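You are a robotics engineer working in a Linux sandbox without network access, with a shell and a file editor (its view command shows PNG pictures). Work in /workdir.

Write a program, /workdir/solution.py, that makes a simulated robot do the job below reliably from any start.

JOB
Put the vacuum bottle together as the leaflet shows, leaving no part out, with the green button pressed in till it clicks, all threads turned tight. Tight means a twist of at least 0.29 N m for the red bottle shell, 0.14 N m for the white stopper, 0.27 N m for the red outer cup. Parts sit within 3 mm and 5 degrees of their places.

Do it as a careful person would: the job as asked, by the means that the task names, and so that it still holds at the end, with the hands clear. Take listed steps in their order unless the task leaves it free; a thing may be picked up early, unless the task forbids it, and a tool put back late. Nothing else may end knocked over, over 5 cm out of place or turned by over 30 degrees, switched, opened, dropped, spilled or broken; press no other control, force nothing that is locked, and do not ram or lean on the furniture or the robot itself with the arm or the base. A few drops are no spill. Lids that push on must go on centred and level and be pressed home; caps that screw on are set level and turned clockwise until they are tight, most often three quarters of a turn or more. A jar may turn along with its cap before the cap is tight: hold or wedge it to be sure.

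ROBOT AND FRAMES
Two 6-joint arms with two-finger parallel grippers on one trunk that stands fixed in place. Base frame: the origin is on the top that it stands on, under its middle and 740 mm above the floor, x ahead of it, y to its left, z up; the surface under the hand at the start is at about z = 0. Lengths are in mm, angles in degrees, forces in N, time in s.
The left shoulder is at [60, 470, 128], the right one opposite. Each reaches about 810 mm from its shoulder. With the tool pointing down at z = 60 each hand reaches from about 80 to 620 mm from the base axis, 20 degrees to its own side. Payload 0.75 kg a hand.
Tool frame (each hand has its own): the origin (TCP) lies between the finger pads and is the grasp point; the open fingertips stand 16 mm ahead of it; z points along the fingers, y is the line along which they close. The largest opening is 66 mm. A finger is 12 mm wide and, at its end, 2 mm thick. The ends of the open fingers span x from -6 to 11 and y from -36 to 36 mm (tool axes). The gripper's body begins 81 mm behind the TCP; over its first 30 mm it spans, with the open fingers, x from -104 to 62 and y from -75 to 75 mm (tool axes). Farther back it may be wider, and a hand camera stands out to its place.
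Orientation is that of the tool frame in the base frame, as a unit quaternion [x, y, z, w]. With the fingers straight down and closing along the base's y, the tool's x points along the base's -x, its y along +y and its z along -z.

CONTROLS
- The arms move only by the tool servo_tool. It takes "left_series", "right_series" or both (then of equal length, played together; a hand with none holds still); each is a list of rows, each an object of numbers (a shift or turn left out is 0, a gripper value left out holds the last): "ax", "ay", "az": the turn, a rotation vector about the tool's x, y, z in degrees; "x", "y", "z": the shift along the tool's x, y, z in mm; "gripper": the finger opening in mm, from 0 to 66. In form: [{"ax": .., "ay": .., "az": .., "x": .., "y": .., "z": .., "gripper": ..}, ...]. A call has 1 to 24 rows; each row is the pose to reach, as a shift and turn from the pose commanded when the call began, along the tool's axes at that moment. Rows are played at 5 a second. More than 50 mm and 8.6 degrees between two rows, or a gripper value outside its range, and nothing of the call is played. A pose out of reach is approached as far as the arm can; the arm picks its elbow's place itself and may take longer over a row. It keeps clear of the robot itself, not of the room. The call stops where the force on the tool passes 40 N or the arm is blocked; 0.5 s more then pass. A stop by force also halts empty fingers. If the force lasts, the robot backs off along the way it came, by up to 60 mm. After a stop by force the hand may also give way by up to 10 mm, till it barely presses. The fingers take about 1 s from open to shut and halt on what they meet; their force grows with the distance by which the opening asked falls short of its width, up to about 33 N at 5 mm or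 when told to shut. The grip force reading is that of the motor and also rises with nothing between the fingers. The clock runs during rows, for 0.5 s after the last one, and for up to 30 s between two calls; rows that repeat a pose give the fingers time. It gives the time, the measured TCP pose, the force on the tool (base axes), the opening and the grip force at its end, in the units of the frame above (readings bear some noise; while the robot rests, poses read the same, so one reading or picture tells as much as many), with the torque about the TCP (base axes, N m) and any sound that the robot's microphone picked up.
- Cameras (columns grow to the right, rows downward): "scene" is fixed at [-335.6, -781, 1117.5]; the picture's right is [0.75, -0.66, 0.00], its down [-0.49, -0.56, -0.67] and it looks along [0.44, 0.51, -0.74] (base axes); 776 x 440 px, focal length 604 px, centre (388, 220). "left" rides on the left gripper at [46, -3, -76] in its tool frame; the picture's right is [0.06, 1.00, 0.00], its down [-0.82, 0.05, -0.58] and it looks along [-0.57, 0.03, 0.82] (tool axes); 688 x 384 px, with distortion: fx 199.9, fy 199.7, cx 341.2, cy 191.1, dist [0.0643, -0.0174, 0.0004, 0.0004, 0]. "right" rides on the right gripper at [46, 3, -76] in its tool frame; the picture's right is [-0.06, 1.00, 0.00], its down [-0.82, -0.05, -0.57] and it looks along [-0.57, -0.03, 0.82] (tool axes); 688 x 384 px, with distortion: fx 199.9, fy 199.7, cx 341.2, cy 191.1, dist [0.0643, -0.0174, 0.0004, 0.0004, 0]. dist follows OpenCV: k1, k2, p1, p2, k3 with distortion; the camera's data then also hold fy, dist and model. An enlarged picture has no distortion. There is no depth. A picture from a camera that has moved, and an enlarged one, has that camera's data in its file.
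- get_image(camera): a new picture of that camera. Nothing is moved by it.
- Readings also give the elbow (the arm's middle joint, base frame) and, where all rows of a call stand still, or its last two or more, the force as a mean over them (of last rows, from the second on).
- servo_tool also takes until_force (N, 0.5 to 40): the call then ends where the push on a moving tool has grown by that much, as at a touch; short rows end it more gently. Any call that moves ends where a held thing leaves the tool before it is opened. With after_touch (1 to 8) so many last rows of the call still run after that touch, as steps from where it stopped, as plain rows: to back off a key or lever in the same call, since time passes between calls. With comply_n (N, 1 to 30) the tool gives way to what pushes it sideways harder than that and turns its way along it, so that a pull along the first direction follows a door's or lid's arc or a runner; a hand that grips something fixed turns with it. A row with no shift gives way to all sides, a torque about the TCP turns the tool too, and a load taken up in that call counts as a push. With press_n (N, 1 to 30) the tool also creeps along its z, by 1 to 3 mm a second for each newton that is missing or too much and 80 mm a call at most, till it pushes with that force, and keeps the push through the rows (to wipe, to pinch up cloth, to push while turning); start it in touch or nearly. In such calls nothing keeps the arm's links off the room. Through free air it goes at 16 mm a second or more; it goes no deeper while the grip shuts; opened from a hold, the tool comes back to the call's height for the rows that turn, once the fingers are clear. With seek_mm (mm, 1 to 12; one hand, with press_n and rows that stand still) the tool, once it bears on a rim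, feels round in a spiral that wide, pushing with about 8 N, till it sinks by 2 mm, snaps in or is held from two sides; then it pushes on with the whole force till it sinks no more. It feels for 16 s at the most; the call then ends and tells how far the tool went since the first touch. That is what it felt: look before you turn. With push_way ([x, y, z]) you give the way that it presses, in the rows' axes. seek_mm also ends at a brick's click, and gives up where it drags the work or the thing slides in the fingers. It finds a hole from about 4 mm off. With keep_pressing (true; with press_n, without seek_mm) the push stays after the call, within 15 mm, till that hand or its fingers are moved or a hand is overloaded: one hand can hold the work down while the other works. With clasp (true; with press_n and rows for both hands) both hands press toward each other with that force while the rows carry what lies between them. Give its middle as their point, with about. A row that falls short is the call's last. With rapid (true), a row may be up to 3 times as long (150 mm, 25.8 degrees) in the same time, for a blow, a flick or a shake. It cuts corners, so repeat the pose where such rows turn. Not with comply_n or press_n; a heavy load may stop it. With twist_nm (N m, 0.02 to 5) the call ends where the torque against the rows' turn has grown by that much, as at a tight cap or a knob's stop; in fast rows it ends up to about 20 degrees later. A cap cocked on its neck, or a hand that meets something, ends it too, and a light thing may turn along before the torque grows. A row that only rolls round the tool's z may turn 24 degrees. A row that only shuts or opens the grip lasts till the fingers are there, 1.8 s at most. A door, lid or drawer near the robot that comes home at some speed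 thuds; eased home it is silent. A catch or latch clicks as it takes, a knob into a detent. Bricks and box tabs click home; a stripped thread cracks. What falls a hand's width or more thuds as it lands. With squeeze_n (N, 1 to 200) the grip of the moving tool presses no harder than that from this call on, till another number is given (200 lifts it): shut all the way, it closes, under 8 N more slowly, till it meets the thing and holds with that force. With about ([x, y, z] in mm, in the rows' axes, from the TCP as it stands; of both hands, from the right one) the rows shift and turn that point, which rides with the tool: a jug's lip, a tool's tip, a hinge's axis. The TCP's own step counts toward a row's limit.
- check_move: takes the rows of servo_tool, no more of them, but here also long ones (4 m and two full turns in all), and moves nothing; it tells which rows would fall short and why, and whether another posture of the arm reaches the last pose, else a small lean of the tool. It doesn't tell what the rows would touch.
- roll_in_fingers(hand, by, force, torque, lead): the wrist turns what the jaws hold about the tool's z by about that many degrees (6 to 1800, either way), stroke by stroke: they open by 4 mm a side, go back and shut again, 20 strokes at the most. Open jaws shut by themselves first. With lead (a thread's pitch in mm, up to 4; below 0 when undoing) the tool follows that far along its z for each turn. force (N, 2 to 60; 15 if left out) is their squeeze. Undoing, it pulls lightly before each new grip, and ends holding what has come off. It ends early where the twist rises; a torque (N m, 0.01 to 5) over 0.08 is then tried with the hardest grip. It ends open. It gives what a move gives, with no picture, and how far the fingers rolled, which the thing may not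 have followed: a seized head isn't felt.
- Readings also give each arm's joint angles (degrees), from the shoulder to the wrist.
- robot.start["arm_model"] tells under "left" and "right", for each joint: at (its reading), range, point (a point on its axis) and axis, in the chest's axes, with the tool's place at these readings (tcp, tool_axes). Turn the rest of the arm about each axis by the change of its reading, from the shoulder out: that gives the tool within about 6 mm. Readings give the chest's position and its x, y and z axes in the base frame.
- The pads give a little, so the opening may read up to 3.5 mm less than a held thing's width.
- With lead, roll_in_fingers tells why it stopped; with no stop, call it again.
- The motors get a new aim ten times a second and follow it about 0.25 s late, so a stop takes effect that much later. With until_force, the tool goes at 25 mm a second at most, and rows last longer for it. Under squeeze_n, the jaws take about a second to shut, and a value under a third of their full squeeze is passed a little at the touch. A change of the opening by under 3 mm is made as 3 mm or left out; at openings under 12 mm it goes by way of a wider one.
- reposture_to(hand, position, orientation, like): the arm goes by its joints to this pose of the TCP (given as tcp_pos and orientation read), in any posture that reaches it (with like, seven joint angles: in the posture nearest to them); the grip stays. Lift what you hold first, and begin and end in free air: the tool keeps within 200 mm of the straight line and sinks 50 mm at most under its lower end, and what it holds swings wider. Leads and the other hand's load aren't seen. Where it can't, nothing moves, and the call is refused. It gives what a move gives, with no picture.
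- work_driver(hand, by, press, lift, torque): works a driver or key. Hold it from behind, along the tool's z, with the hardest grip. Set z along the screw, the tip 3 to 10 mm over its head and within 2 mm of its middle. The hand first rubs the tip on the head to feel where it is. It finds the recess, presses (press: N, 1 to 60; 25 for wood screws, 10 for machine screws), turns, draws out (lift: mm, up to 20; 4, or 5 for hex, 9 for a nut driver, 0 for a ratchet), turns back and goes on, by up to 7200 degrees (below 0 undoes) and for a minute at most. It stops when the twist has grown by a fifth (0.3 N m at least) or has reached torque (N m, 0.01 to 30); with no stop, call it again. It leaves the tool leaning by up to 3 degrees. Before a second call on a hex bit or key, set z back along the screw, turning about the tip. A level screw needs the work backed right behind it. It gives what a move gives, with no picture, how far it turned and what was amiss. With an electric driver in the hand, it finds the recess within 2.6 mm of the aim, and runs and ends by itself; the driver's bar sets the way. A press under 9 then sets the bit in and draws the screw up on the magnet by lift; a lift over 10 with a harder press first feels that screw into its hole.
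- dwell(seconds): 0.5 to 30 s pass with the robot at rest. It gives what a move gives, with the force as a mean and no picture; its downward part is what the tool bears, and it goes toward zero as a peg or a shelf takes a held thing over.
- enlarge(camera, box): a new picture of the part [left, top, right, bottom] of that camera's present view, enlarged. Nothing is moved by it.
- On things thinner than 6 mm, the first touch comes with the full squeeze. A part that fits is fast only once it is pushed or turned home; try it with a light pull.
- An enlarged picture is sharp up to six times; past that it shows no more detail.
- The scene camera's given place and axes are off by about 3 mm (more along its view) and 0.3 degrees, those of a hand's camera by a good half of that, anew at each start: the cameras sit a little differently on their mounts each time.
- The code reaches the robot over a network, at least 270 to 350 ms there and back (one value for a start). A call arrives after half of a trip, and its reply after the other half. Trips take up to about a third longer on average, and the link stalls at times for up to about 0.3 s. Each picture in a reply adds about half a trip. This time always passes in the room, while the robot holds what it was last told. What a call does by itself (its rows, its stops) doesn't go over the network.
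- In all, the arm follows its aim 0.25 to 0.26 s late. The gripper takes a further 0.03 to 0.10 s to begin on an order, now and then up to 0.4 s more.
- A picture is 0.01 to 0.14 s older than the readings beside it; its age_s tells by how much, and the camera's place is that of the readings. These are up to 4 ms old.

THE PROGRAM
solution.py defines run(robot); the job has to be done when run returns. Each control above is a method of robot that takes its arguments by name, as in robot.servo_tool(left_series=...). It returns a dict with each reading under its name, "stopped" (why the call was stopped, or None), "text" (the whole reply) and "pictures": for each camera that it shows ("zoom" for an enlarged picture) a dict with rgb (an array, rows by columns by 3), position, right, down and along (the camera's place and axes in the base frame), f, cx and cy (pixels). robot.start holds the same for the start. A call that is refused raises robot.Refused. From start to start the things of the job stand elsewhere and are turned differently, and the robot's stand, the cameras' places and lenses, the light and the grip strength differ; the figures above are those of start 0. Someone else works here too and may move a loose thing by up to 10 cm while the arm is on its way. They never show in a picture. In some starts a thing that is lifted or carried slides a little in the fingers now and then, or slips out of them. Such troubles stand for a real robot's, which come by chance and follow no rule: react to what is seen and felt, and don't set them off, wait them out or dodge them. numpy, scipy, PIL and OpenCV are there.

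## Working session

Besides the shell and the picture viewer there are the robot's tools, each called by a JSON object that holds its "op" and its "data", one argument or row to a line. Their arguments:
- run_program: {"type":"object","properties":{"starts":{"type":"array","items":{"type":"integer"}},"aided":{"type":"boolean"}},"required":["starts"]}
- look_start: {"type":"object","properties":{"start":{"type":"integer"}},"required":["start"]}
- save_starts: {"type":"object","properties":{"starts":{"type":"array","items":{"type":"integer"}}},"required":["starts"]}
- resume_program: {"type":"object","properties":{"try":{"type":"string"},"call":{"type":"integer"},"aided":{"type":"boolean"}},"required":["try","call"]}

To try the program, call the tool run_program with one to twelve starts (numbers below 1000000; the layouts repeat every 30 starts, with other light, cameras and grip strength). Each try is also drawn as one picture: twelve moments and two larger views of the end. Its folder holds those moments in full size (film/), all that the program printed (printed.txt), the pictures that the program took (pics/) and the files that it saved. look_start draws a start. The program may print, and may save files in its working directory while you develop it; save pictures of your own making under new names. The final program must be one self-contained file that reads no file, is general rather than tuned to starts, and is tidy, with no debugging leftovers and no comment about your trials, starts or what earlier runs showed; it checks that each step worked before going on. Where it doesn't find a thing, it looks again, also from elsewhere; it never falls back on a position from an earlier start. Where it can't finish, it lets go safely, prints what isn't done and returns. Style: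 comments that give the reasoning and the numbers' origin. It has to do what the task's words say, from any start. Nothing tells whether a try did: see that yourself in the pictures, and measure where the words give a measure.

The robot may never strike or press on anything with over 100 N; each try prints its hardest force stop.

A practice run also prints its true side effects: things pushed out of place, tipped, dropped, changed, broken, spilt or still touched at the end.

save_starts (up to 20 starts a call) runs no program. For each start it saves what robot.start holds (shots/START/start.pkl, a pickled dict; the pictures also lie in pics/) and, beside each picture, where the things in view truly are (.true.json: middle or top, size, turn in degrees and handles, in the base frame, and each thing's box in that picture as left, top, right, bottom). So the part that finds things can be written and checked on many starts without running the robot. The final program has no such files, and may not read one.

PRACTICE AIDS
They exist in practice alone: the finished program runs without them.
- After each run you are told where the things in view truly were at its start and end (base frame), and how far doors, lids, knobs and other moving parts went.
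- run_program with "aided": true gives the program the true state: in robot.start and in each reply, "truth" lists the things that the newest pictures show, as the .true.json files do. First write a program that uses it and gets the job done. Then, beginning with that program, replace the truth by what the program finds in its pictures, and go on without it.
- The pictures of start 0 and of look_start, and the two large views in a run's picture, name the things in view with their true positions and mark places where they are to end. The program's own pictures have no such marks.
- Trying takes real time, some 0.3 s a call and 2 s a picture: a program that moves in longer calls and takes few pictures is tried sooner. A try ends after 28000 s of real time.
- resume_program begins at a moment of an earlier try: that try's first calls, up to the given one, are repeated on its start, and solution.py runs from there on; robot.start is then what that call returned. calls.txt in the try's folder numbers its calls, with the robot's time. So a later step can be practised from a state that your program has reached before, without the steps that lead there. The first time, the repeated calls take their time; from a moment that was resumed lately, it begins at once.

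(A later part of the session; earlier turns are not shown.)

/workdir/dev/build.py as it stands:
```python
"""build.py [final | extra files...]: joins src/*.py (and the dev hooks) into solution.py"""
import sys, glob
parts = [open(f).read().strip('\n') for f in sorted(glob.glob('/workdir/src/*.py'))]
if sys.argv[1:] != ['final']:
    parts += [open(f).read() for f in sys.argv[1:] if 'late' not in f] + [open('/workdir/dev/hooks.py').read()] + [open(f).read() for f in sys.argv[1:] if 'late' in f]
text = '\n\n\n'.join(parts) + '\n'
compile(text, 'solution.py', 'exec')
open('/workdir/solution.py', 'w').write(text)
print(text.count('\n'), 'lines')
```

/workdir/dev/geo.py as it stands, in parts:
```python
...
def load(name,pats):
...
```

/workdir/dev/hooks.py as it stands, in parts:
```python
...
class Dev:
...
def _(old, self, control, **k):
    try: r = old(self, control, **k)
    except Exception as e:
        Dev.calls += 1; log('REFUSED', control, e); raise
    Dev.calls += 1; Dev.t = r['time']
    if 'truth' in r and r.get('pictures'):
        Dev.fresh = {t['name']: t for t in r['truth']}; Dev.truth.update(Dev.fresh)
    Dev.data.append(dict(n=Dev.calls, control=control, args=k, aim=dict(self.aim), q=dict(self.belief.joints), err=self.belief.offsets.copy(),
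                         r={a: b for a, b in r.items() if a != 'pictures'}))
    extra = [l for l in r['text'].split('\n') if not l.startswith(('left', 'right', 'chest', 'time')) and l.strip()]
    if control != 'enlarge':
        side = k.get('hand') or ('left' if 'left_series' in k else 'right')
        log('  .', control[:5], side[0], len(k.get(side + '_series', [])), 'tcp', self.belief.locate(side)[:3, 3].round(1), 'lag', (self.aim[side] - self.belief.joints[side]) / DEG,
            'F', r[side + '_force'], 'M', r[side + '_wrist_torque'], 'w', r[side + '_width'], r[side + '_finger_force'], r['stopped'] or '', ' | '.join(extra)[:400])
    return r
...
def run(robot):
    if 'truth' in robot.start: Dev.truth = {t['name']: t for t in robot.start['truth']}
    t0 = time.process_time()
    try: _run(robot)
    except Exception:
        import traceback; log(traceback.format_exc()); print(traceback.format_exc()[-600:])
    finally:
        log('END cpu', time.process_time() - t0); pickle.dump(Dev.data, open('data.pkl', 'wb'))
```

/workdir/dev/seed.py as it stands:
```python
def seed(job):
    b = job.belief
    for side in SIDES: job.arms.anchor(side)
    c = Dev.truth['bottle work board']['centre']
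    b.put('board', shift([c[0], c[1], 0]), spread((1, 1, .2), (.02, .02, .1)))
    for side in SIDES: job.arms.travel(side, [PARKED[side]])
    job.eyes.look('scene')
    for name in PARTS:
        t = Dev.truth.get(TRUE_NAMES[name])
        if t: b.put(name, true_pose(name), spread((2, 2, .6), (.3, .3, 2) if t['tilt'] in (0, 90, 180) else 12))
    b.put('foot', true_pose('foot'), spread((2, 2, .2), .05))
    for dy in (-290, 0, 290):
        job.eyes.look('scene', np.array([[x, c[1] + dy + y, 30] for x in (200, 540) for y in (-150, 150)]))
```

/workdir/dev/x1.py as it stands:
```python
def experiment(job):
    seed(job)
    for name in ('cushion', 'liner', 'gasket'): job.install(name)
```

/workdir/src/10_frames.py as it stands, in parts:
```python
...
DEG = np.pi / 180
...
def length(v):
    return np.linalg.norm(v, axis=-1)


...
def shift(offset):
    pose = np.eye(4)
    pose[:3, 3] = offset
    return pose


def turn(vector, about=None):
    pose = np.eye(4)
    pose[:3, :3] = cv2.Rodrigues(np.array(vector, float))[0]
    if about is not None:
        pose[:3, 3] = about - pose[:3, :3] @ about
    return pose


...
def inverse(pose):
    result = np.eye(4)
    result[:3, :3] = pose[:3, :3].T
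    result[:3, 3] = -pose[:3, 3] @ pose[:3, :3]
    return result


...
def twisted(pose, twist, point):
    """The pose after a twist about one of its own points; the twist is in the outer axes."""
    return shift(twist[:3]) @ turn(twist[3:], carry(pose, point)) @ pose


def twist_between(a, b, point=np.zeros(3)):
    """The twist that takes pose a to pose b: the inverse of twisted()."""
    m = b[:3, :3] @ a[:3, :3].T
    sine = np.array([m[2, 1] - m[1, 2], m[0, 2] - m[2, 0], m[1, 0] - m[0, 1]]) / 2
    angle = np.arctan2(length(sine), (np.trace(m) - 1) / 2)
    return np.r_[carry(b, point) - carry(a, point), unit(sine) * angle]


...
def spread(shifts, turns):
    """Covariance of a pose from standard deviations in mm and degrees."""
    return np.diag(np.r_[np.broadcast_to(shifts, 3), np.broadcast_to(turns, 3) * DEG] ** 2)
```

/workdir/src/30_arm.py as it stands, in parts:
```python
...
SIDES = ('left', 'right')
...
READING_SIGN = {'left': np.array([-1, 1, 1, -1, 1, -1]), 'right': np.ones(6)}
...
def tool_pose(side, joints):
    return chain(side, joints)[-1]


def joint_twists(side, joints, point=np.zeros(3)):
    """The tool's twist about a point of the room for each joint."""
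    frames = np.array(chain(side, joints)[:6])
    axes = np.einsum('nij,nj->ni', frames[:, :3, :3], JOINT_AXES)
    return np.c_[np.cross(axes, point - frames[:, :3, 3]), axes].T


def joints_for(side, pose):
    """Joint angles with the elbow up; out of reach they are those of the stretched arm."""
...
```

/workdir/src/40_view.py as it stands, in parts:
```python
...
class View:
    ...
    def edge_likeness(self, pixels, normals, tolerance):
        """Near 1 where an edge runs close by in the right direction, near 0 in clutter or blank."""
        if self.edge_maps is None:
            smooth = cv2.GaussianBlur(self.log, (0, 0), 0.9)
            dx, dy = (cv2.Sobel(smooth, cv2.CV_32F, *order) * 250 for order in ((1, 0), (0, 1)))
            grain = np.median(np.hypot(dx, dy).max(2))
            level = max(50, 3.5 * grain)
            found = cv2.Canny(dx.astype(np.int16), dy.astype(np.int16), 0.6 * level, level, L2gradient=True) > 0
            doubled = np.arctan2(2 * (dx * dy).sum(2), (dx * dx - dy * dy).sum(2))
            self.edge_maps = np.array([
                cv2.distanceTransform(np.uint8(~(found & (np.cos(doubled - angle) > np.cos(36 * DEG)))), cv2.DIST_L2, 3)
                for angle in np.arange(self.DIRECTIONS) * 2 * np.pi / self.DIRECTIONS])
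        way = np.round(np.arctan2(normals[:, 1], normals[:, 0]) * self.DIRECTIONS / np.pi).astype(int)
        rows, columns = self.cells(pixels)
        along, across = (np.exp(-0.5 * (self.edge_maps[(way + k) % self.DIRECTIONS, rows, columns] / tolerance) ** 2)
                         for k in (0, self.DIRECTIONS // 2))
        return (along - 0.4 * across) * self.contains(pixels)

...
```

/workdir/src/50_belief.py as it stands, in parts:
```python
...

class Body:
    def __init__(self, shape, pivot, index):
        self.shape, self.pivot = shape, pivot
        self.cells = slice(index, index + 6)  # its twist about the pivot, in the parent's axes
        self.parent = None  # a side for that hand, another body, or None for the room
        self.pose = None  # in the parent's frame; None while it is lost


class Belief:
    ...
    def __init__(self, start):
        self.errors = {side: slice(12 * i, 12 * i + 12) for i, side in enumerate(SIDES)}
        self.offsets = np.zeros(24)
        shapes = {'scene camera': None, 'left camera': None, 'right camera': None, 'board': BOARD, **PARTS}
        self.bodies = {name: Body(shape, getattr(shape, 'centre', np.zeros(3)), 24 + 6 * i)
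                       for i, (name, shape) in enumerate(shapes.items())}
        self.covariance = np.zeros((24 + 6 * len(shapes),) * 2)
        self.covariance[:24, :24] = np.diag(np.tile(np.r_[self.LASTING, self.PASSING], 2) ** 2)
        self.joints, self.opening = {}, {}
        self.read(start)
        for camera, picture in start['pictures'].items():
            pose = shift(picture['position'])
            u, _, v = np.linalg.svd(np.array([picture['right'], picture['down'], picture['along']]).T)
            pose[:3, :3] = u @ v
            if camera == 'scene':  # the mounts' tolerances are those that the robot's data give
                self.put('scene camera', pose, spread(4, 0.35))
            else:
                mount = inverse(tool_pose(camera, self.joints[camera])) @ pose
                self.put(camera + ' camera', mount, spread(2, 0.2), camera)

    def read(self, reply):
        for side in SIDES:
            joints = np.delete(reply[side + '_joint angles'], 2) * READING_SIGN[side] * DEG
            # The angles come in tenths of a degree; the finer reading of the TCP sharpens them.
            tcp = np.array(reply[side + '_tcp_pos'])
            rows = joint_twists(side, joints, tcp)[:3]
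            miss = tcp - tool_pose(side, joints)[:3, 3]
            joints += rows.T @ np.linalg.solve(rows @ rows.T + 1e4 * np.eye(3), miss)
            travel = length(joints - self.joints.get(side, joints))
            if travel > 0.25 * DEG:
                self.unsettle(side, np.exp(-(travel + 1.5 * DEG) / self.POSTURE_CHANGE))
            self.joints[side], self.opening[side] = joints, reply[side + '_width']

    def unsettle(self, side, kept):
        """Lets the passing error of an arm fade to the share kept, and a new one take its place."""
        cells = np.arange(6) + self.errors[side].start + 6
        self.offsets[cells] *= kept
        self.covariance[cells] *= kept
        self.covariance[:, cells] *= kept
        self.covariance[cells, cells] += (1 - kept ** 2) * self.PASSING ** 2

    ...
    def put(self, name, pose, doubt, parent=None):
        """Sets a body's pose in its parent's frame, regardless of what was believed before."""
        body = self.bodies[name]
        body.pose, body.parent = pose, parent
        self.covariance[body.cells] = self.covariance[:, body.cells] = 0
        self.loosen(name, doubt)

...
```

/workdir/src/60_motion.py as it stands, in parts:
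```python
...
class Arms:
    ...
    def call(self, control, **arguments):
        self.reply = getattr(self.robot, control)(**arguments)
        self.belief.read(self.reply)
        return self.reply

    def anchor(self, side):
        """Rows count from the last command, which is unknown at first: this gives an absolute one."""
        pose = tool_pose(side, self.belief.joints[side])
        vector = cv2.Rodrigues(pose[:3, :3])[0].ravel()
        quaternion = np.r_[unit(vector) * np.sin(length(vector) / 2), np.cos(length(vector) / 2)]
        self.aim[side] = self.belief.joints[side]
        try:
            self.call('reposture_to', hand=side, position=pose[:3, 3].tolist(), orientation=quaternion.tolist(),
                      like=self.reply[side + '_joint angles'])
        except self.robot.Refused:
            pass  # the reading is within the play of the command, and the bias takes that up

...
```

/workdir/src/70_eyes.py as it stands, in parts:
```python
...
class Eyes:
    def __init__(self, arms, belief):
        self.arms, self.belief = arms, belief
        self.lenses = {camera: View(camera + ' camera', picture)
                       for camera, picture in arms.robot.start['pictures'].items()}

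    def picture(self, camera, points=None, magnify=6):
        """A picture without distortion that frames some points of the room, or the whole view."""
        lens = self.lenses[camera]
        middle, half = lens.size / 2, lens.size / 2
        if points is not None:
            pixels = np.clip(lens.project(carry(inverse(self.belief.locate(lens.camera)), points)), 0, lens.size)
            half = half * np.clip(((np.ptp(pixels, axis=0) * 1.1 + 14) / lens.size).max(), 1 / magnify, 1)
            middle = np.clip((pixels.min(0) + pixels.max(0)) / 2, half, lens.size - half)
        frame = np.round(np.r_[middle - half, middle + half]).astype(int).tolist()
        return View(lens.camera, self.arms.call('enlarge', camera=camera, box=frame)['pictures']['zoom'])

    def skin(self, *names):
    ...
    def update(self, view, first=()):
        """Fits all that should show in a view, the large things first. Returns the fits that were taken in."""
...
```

```bash
cd /workdir/src && python3 - <<'E'
s=open('50_belief.py').read()
a=s.index("        for camera, picture in start['pictures']");b=s.index('    def unsettle')
s=s[:a]+'''        # The tolerances of the cameras' mounts are those that the robot's data give.
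        self.put('scene camera', camera_pose(start['pictures']['scene']), spread(4, 0.35))
        self.mounts = {side: [] for side in SIDES}
        for side in SIDES:
            self.read_camera(side, start['pictures'][side])
            self.put(side + ' camera', self.mounts[side][0], spread(2, 0.2), side)

    def read(self, reply):
        for side in SIDES:
            joints = np.delete(reply[side + '_joint angles'], 2) * READING_SIGN[side] * DEG
            # The angles come in tenths of a degree; the finer reading of the TCP sharpens them.
            tcp = np.array(reply[side + '_tcp_pos'])
            rows = joint_twists(side, joints, tcp)[:3]
            miss = tcp - tool_pose(side, joints)[:3, 3]
            self.note_joints(side, joints + rows.T @ np.linalg.solve(rows @ rows.T + 1e4 * np.eye(3), miss))
            self.opening[side] = reply[side + '_width']

    def read_camera(self, side, picture):
        """A hand's picture tells the arm's readings at its moment, given the mean mount so far."""
        mounts = self.mounts[side]
        mounts.append(inverse(tool_pose(side, self.joints[side])) @ camera_pose(picture))
        mount = twisted(mounts[0], np.median([twist_between(mounts[0], m) for m in mounts], 0), np.zeros(3))
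        tool = camera_pose(picture) @ inverse(mount)
        miss = twist_between(tool_pose(side, self.joints[side]), tool)
        rows = joint_twists(side, self.joints[side], tool[:3, 3]) * np.repeat([1, 200], 3)[:, None]
        change = np.linalg.solve(rows.T @ rows + 400 * np.eye(6), rows.T @ (miss * np.repeat([1, 200], 3)))
        self.note_joints(side, self.joints[side] + change)

    def note_joints(self, side, joints):
        travel = length(joints - self.joints.get(side, joints))
        if travel > 0.3 * DEG:
            self.unsettle(side, np.exp(-(travel + 1.5 * DEG) / self.POSTURE_CHANGE))
        self.joints[side] = joints

'''+s[b:]
s=s.replace('''class Body:''','''def camera_pose(picture):
    u, _, v = np.linalg.svd(np.array([picture['right'], picture['down'], picture['along']]).T)
    pose = shift(picture['position'])
    pose[:3, :3] = u @ v
    return pose


class Body:''')
open('50_belief.py','w').write(s)
s=open('60_motion.py').read()
s=s.replace('''        self.reply = getattr(self.robot, control)(**arguments)
        self.belief.read(self.reply)
        return self.reply
''','''        reply = getattr(self.robot, control)(**arguments)
        if control != 'enlarge':
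            self.reply = reply
            self.belief.read(reply)
        return reply
''')
open('60_motion.py','w').write(s)
s=open('70_eyes.py').read()
s=s.replace('''        return View(lens.camera, self.arms.call('enlarge', camera=camera, box=frame)['pictures']['zoom'])
''','''        picture = self.arms.call('enlarge', camera=camera, box=frame)['pictures']['zoom']
        if camera in SIDES:
            self.belief.read_camera(camera, picture)
        return View(lens.camera, picture)
''')
open('70_eyes.py','w').write(s)
s=open('../dev/hooks.py').read()
s=s.replace("Dev.t = r['time']","Dev.t = r.get('time', Dev.t)")
s=s.replace("print(traceback.format_exc()[-600:])","print(traceback.format_exc()[-200:])")
open('../dev/hooks.py','w').write(s)
E
cd ..; python3 dev/build.py dev/seed.py dev/x1.py; head -c 1500 runs/010_start12/log.txt
cat > dev/fake.py <<'E'
"""A crude offline stand-in for the robot, only to shake out exceptions before a real try."""
import pickle,sys,json,os,numpy as np
sys.path.insert(0,'/workdir'); import solution as S
class Fake:
    Refused=KeyError
    def __init__(s,n):
        s.start=pickle.load(open(f'/workdir/shots/{n}/start.pkl','rb'));T={}
        for c in('scene','left','right'):
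            j=json.load(open(f'/workdir/shots/{n}/pics/000_{c}.true.json'))
            for t in (j if isinstance(j,list) else j.get('things',j)): T[t['name']]=t
        s.start['truth']=list(T.values());s.q=dict(S.Belief(s.start).joints);s.w={h:66 for h in S.SIDES}
        s.m={h:S.inverse(S.tool_pose(h,s.q[h]))@S.camera_pose(s.start['pictures'][h]) for h in S.SIDES}
    def reply(s):
        r=dict(s.start,pictures={},stopped=None,text='')
        for h in S.SIDES:
            r[h+'_joint angles']=list(np.insert(s.q[h]/S.DEG*S.READING_SIGN[h],2,0));r[h+'_tcp_pos']=S.tool_pose(h,s.q[h])[:3,3];r[h+'_width']=s.w[h]
        return r
    def reposture_to(s,**k): return s.reply()
    def dwell(s,**k): return s.reply()
    def servo_tool(s,**k):
        for h in S.SIDES:
            if h+'_series' in k:
                rows=k[h+'_series'];assert len(rows)<=24
                A=np.array([[r.get(x,0) for x in('x','y','z','ax','ay','az')] for r in [{}]+rows])
                r=rows[-1];s.q[h]=S.joints_for(h,S.tool_pose(h,s.q[h])@S.shift(A[-1,:3])@S.turn(A[-1,3:]*S.DEG));s.w[h]=r.get('gripper',s.w[h]) or 30
        return s.reply()
    def enlarge(s,camera,box):
        p=dict(s.start['pictures'][camera])
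        if camera!='scene':
            T=S.tool_pose(camera,s.q[camera])@s.m[camera];p.update(position=T[:3,3],right=T[:3,0],down=T[:3,1],along=T[:3,2],rgb=p['rgb']*0)
        return dict(pictures={'zoom':p},text='',truth=s.start['truth'])
os.makedirs('/tmp/fake',exist_ok=True);os.chdir('/tmp/fake')
old=S.Eyes.look
S.Eyes.look=lambda self,*a,**k:{**dict.fromkeys(S.PARTS),**old(self,*a,**k)}
S.run(Fake(int(sys.argv[1])))
E
time python3 dev/fake.py 12; grep -v '  \. ' /tmp/fake/log.txt | tail -40 | cut -c1-200
```

```text
1327 lines
[1 1s]   . repos l 0 tcp [371.2 329.7 245.1] lag [-0.04 -0.23 -0.11 -0.03 -0.08 -0.  ] F [0.4, 0.3, 1.8] M [0.01, 0.03, 0.01] w 66.00 0.10  
[2 2s]   . repos r 0 tcp [286.4 -15.7 211.4] lag [-0.   -0.45 -0.11 -0.    0.02  0.  ] F [0.3, -0.3, 0.9] M [0.04, -0.05, 0.01] w 66.00 0.00  
[3 4s]   . servo l 6 tcp [267.8 453.2 234.1] lag [-0.09 -0.53 -0.09  0.01 -0.13 -0.18] F [1.5, -0.6, 2.5] M [-0.01, 0.02, 0.02] w 66.00 0.10  
[4 8s]   . servo r 14 tcp [ 420.3 -408.1  272.2] lag [-0.21 -1.19 -0.18  0.02 -0.1  -0.09] F [3.8, 1.1, 2.0] M [-0.01, 0.03, -0.04] w 66.00 0.00  
[5 12s]   . servo r 14 tcp [ 219.5 -603.7  233.9] lag [-0.46 -0.41 -0.21  0.13 -0.06 -0.12] F [1.5, -0.7, 1.7] M [0.06, 0.02, 0.04] w 66.00 0.00  
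[6 12s] REFUSED enlarge 'left_joint angles'
[6 12s] Traceback (most recent call last):
  File "solution.py", line 1299, in run
    try: _run(robot)
         ~~~~^^^^^^^
  File "solution.py", line 1198, in run
    experiment(job)
    ~~~~~~~~~~^^^^^
  File "solution.py", line 1218, in experiment
    seed(job)
    ~~~~^^^^^
  File "solution.py", line 1207, in seed
    job.eyes.look('scene')
    ~~~~~~~~~~~~~^^^^^^^^^
  File "solution.py", line 1057, in look
    return self.update(self.picture(camera, points, magnify))
                       ~~~~~~~~~~~~^^^^^^^^^^^^^^^^^^^^^^^^^
  File "solution.py", line 1029, in picture
    return View(lens.camera, self.arms.call('enlarge', camera=camera, box=frame)['pictures']['zoom'])
                             ~~~~~~~~~~~~~~^^^^^^^[137 0s]       - shell      q0.00 vis0.79 n188 sur0.0 jump [-0.  0.  0.] [-0. -0. -0.] err[-0.3 -1.2 -0.2] tilt 90.0/90
[137 0s]       - gasket     q0.00 vis0.86 n188 sur0.0 jump [-0.  0.  0.] [-0. -0.  0.] err[150.9 263.1 166.3] tilt 0.3/13
[137 0s]       - bumper     q0.00 vis0.52 n75 sur0.0 jump [ 0. -0. -0.] [ 0.  0. -0.] err[-0.2 -0.6 -0.1] tilt 0.6/0
[137 0s]       - inner cup  q0.00 vis0.67 n48 sur0.0 jump [ 0.  0. -0.] [0. 0. 0.] err[1.1 0.3 0.1] tilt 0.3/0
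[137 0s]       joints [0. 0. 0. 0. 0. 0. 0. 0. 0. 0. 0. 0.]
[137 0s] MISS [-4.32 -0.15  5.16] [ 0.24 -0.23  0.  ] sd [28.22 21.11 19.91]
[143 0s] LOOK right camera f200
[143 0s]       - right      q0.00 vis0.93 n142 sur0.0 jump [-0.  0.  0.] [-0. -0. -0.] 
[143 0s]       - board      q0.00 vis0.22 n70 sur0.0 jump [ 0.  0. -0.] [0. 0. 0.] 
[143 0s]       - liner      q0.00 vis0.69 n110 sur0.0 jump [-0. -0.  0.] [ 0. -0. -0.] err[-11.5 157.7 -12.1] tilt 4.3/0
[143 0s]       - shell      q0.00 vis0.82 n191 sur0.0 jump [ 0.  0. -0.] [0. 0. 0.] err[-0.3 -1.2 -0.2] tilt 90.0/90
[143 0s]       - gasket     q0.00 vis0.86 n188 sur0.0 jump [-0.  0.  0.] [-0. -0.  0.] err[142.2 262.6 173.4] tilt 0.1/13
[143 0s]       - foot       q0.00 vis0.14 n36 sur0.0 jump [-0.  0.  0.] [-0. -0. -0.] err[ 0.6 -0.1  0. ] tilt 0.0/0
[143 0s]       - bumper     q0.00 vis0.60 n85 sur0.0 jump [ 0.  0. -0.] [-0.  0. -0.] err[-0.2 -0.6 -0.1] tilt 0.6/0
[143 0s]       joints [0. 0. 0. 0. 0. 0. 0. 0. 0. 0. 0. 0.]
[144 0s] LOWER gasket to 18.00 F 0 got [ 3.21 -1.74  6.82]
[145 0s] LOWER gasket to 0.00 F 5 got [ -1.17  -7.68 -27.01]
[149 0s] LOOK right camera f200
[149 0s]       - right      q0.00 vis1.00 n147 sur0.0 jump [ 0. -0.  0.] [0. 0. 0.] 
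[149 0s]       - board      q0.00 vis0.28 n90 sur0.0 jump [0. 0. 0.] [-0.  0.  0.] 
[149 0s]       - liner      q0.00 vis0.84 n148 sur0.0 jump [ 0. -0. -0.] [0. 0. 0.] err[-11.5 157.7 -12.1] tilt 4.3/0
[149 0s]       - shell      q0.00 vis0.48 n113 sur0.0 jump [0. 0. 0.] [-0.  0.  0.] err[-0.3 -1.2 -0.2] tilt 90.0/90
[149 0s]       - foot       q0.00 vis0.14 n37 sur0.0 jump [ 0.  0. -0.] [-0.  0.  0.] err[ 0.6 -0.1  0. ] tilt 0.0/0
[149 0s]       - gasket     q0.00 vis0.62 n96 sur0.0 jump [0. 0. 0.] [-0. -0.  0.] err[146.6 255.5 113.2] tilt 3.9/13
[149 0s]       - bumper     q0.00 vis0.98 n149 sur0.0 jump [ 0.  0. -0.] [-0.  0. -0.] err[-0.2 -0.6 -0.1] tilt 0.6/0
[149 0s]       - inner cup  q0.00 vis0.24 n17 sur0.0 jump [-0. -0. -0.] [ 0.  0. -0.] err[1.1 0.3 0.1] tilt 0.3/0
[149 0s]       - button     q0.00 vis0.64 n47 sur0.0 jump [-0. -0.  0.] [ 0. -0.  0.] err[-0.2 -0.3  0. ] tilt 0.1/0
[149 0s]       joints [0. 0. 0. 0. 0. 0. 0. 0. 0. 0. 0. 0.]
[150 0s] LOOK scene camera f520
[150 0s]       + board      q0.70 vis0.56 n241 sur0.1 jump [0.1 0.1 0.3] [ 0.  0. -0.] 
[150 0s]       + shell      q0.69 vis0.55 n87 sur0.4 jump [ 0.3  0.5 -0.2] [-0.   0.2  0.3] err[-0.3 -1.4 -0.2] tilt 90.0/90
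[150 0s]       - liner      q0.28 vis0.84 n108 sur3.1 jump [-16.2  -1.2  -3.4] [-8.   0.1 -2.1] err[-11.8 157.2 -12.1] tilt 4.3/0
[150 0s]       + bumper     q0.57 vis0.65 n91 sur0.3 jump [0.  0.  0.3] [ 0.2  0.  -0. ] err[-0.2 -0.6 -0.1] tilt 0.7/0
[150 0s]       + outer cup  q0.85 vis1.00 n79 sur0.2 jump [0.1 0.  0.1] [ 0.   0.1 -0.1] err[ 0.4 -0.1 -0. ] tilt 0.5/0
[150 0s]       + foot       q0.62 vis0.27 n44 sur0.3 jump [-0.   0.6 -0.6] [ 0. -0.  0.] err[ 0.2 -0.7  0. ] tilt 0.0/0
[150 0s]       - ring       q0.34 vis0.80 n80 sur1.6 jump [ 1.4  2.6 -1.8] [-0.1  0.2  0.2] err[0. 0. 0.] tilt 0.0/0
[150 0s]       - gasket     q0.35 vis0.81 n101 sur1.4 jump [-28.4   1.8  -7.2] [-0.9 -5.5  2.9] err[146.3 255.  113.2] tilt 3.9/13
[150 0s]       + stopper    q0.84 vis1.00 n98 sur0.1 jump [ 0. -0. -0.] [ 0.1 -0.   0. ] err[0.5 1.1 0.2] tilt 0.4/0
[150 0s]       + button     q0.72 vis1.00 n75 sur0.0 jump [-0.  -0.  -0.1] [-0. -0.  0.] err[-0.2 -0.3  0.1] tilt 0.1/0
[150 0s] END cpu 16.35/workdir/solution.py:435: RuntimeWarning: overflow encountered in square
  along, across = (np.exp(-0.5 * (self.edge_maps[(way + k) % self.DIRECTIONS, rows, columns] / tolerance) ** 2)

real	0m13.605s
user	0m16.725s
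sys	0m0.403s
```

```bash
cd /workdir; python3 - <<'E'
s=open('src/40_view.py').read()
s=s.replace("""                for angle in np.arange(self.DIRECTIONS) * 2 * np.pi / self.DIRECTIONS])""","""                for angle in np.arange(self.DIRECTIONS) * 2 * np.pi / self.DIRECTIONS]).clip(0, 999)""")
open('src/40_view.py','w').write(s)
E
python3 dev/build.py dev/seed.py dev/x1.py
cat > dev/L <<'E'
#!/bin/bash
# L run-number[_startS] : the run's directory
ls -d /workdir/runs/$(printf %03d $((10#${1%%_*})))_*${1#*_} 2>/dev/null || ls -d /workdir/runs/$(printf %03d $((10#${1%%_*})))_* | head -1
E
chmod +x dev/L
```

```text
1327 lines
```

{"op": "run_program", "data": {
  "starts": [12],
  "aided": true
}}

```text
start 12: the program ran to its end; ended at 203 s after 128 calls; force stops 0; side effects: none; picture: runs/011_start12/film.png
truly, at the start (base frame, mm): orange cushion middle [157.0, 207.0, 17.0], turned -172.0 degrees; bottle liner middle [318.0, -110.0, 81.0], turned -90.0 degrees; white gasket middle [162.0, -203.0, 10.0], turned -14.0 degrees; grey bumper ring middle [430.0, -217.0, 23.0], turned -4.0 degrees; yellow carrying ring middle [487.0, 375.0, 12.0], turned 78.0 degrees; tea strainer middle [487.0, -15.0, 30.0], turned 163.0 degrees; cream inner cup middle [508.0, 238.0, 30.0], turned -100.0 degrees; red bottle shell middle [402.0, 200.0, 51.0], turned 7.0 degrees; white stopper middle [194.0, 337.0, 23.0], turned -14.0 degrees; green pouring button middle [298.0, -325.0, 15.0], turned -90.0 degrees; red outer cup middle [368.0, -338.0, 41.0], turned 177.0 degrees; bottle foot middle [308.0, 60.0, 18.0], turned -90.0 degrees; bottle work board middle [363.0, 60.0, 10.0], turned -90.0 degrees; leaflet middle [656.0, 60.0, 133.0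], turned -90.0 degrees
truly, at the end (base frame, mm): orange cushion middle [311.0, 60.0, 28.0], turned 77.0 degrees; bottle liner middle [318.0, -110.0, 81.0], turned -87.0 degrees; white gasket middle [312.0, 60.0, 38.0], turned -43.0 degrees; grey bumper ring middle [430.0, -217.0, 23.0], turned -4.0 degrees; yellow carrying ring middle [487.0, 375.0, 12.0], turned 78.0 degrees; tea strainer middle [487.0, -15.0, 30.0], turned 163.0 degrees; cream inner cup middle [508.0, 238.0, 30.0], turned -100.0 degrees; red bottle shell middle [402.0, 200.0, 51.0], turned 7.0 degrees; white stopper middle [194.0, 337.0, 23.0], turned -14.0 degrees; green pouring button middle [298.0, -325.0, 15.0], turned -90.0 degrees; red outer cup middle [368.0, -338.0, 41.0], turned 177.0 degrees; bottle foot middle [311.0, 59.0, 18.0], turned -90.0 degrees; bottle work board middle [363.0, 60.0, 10.0], turned -90.0 degrees; leaflet middle [656.0, 60.0, 133.0], turned -90.0 degrees
```

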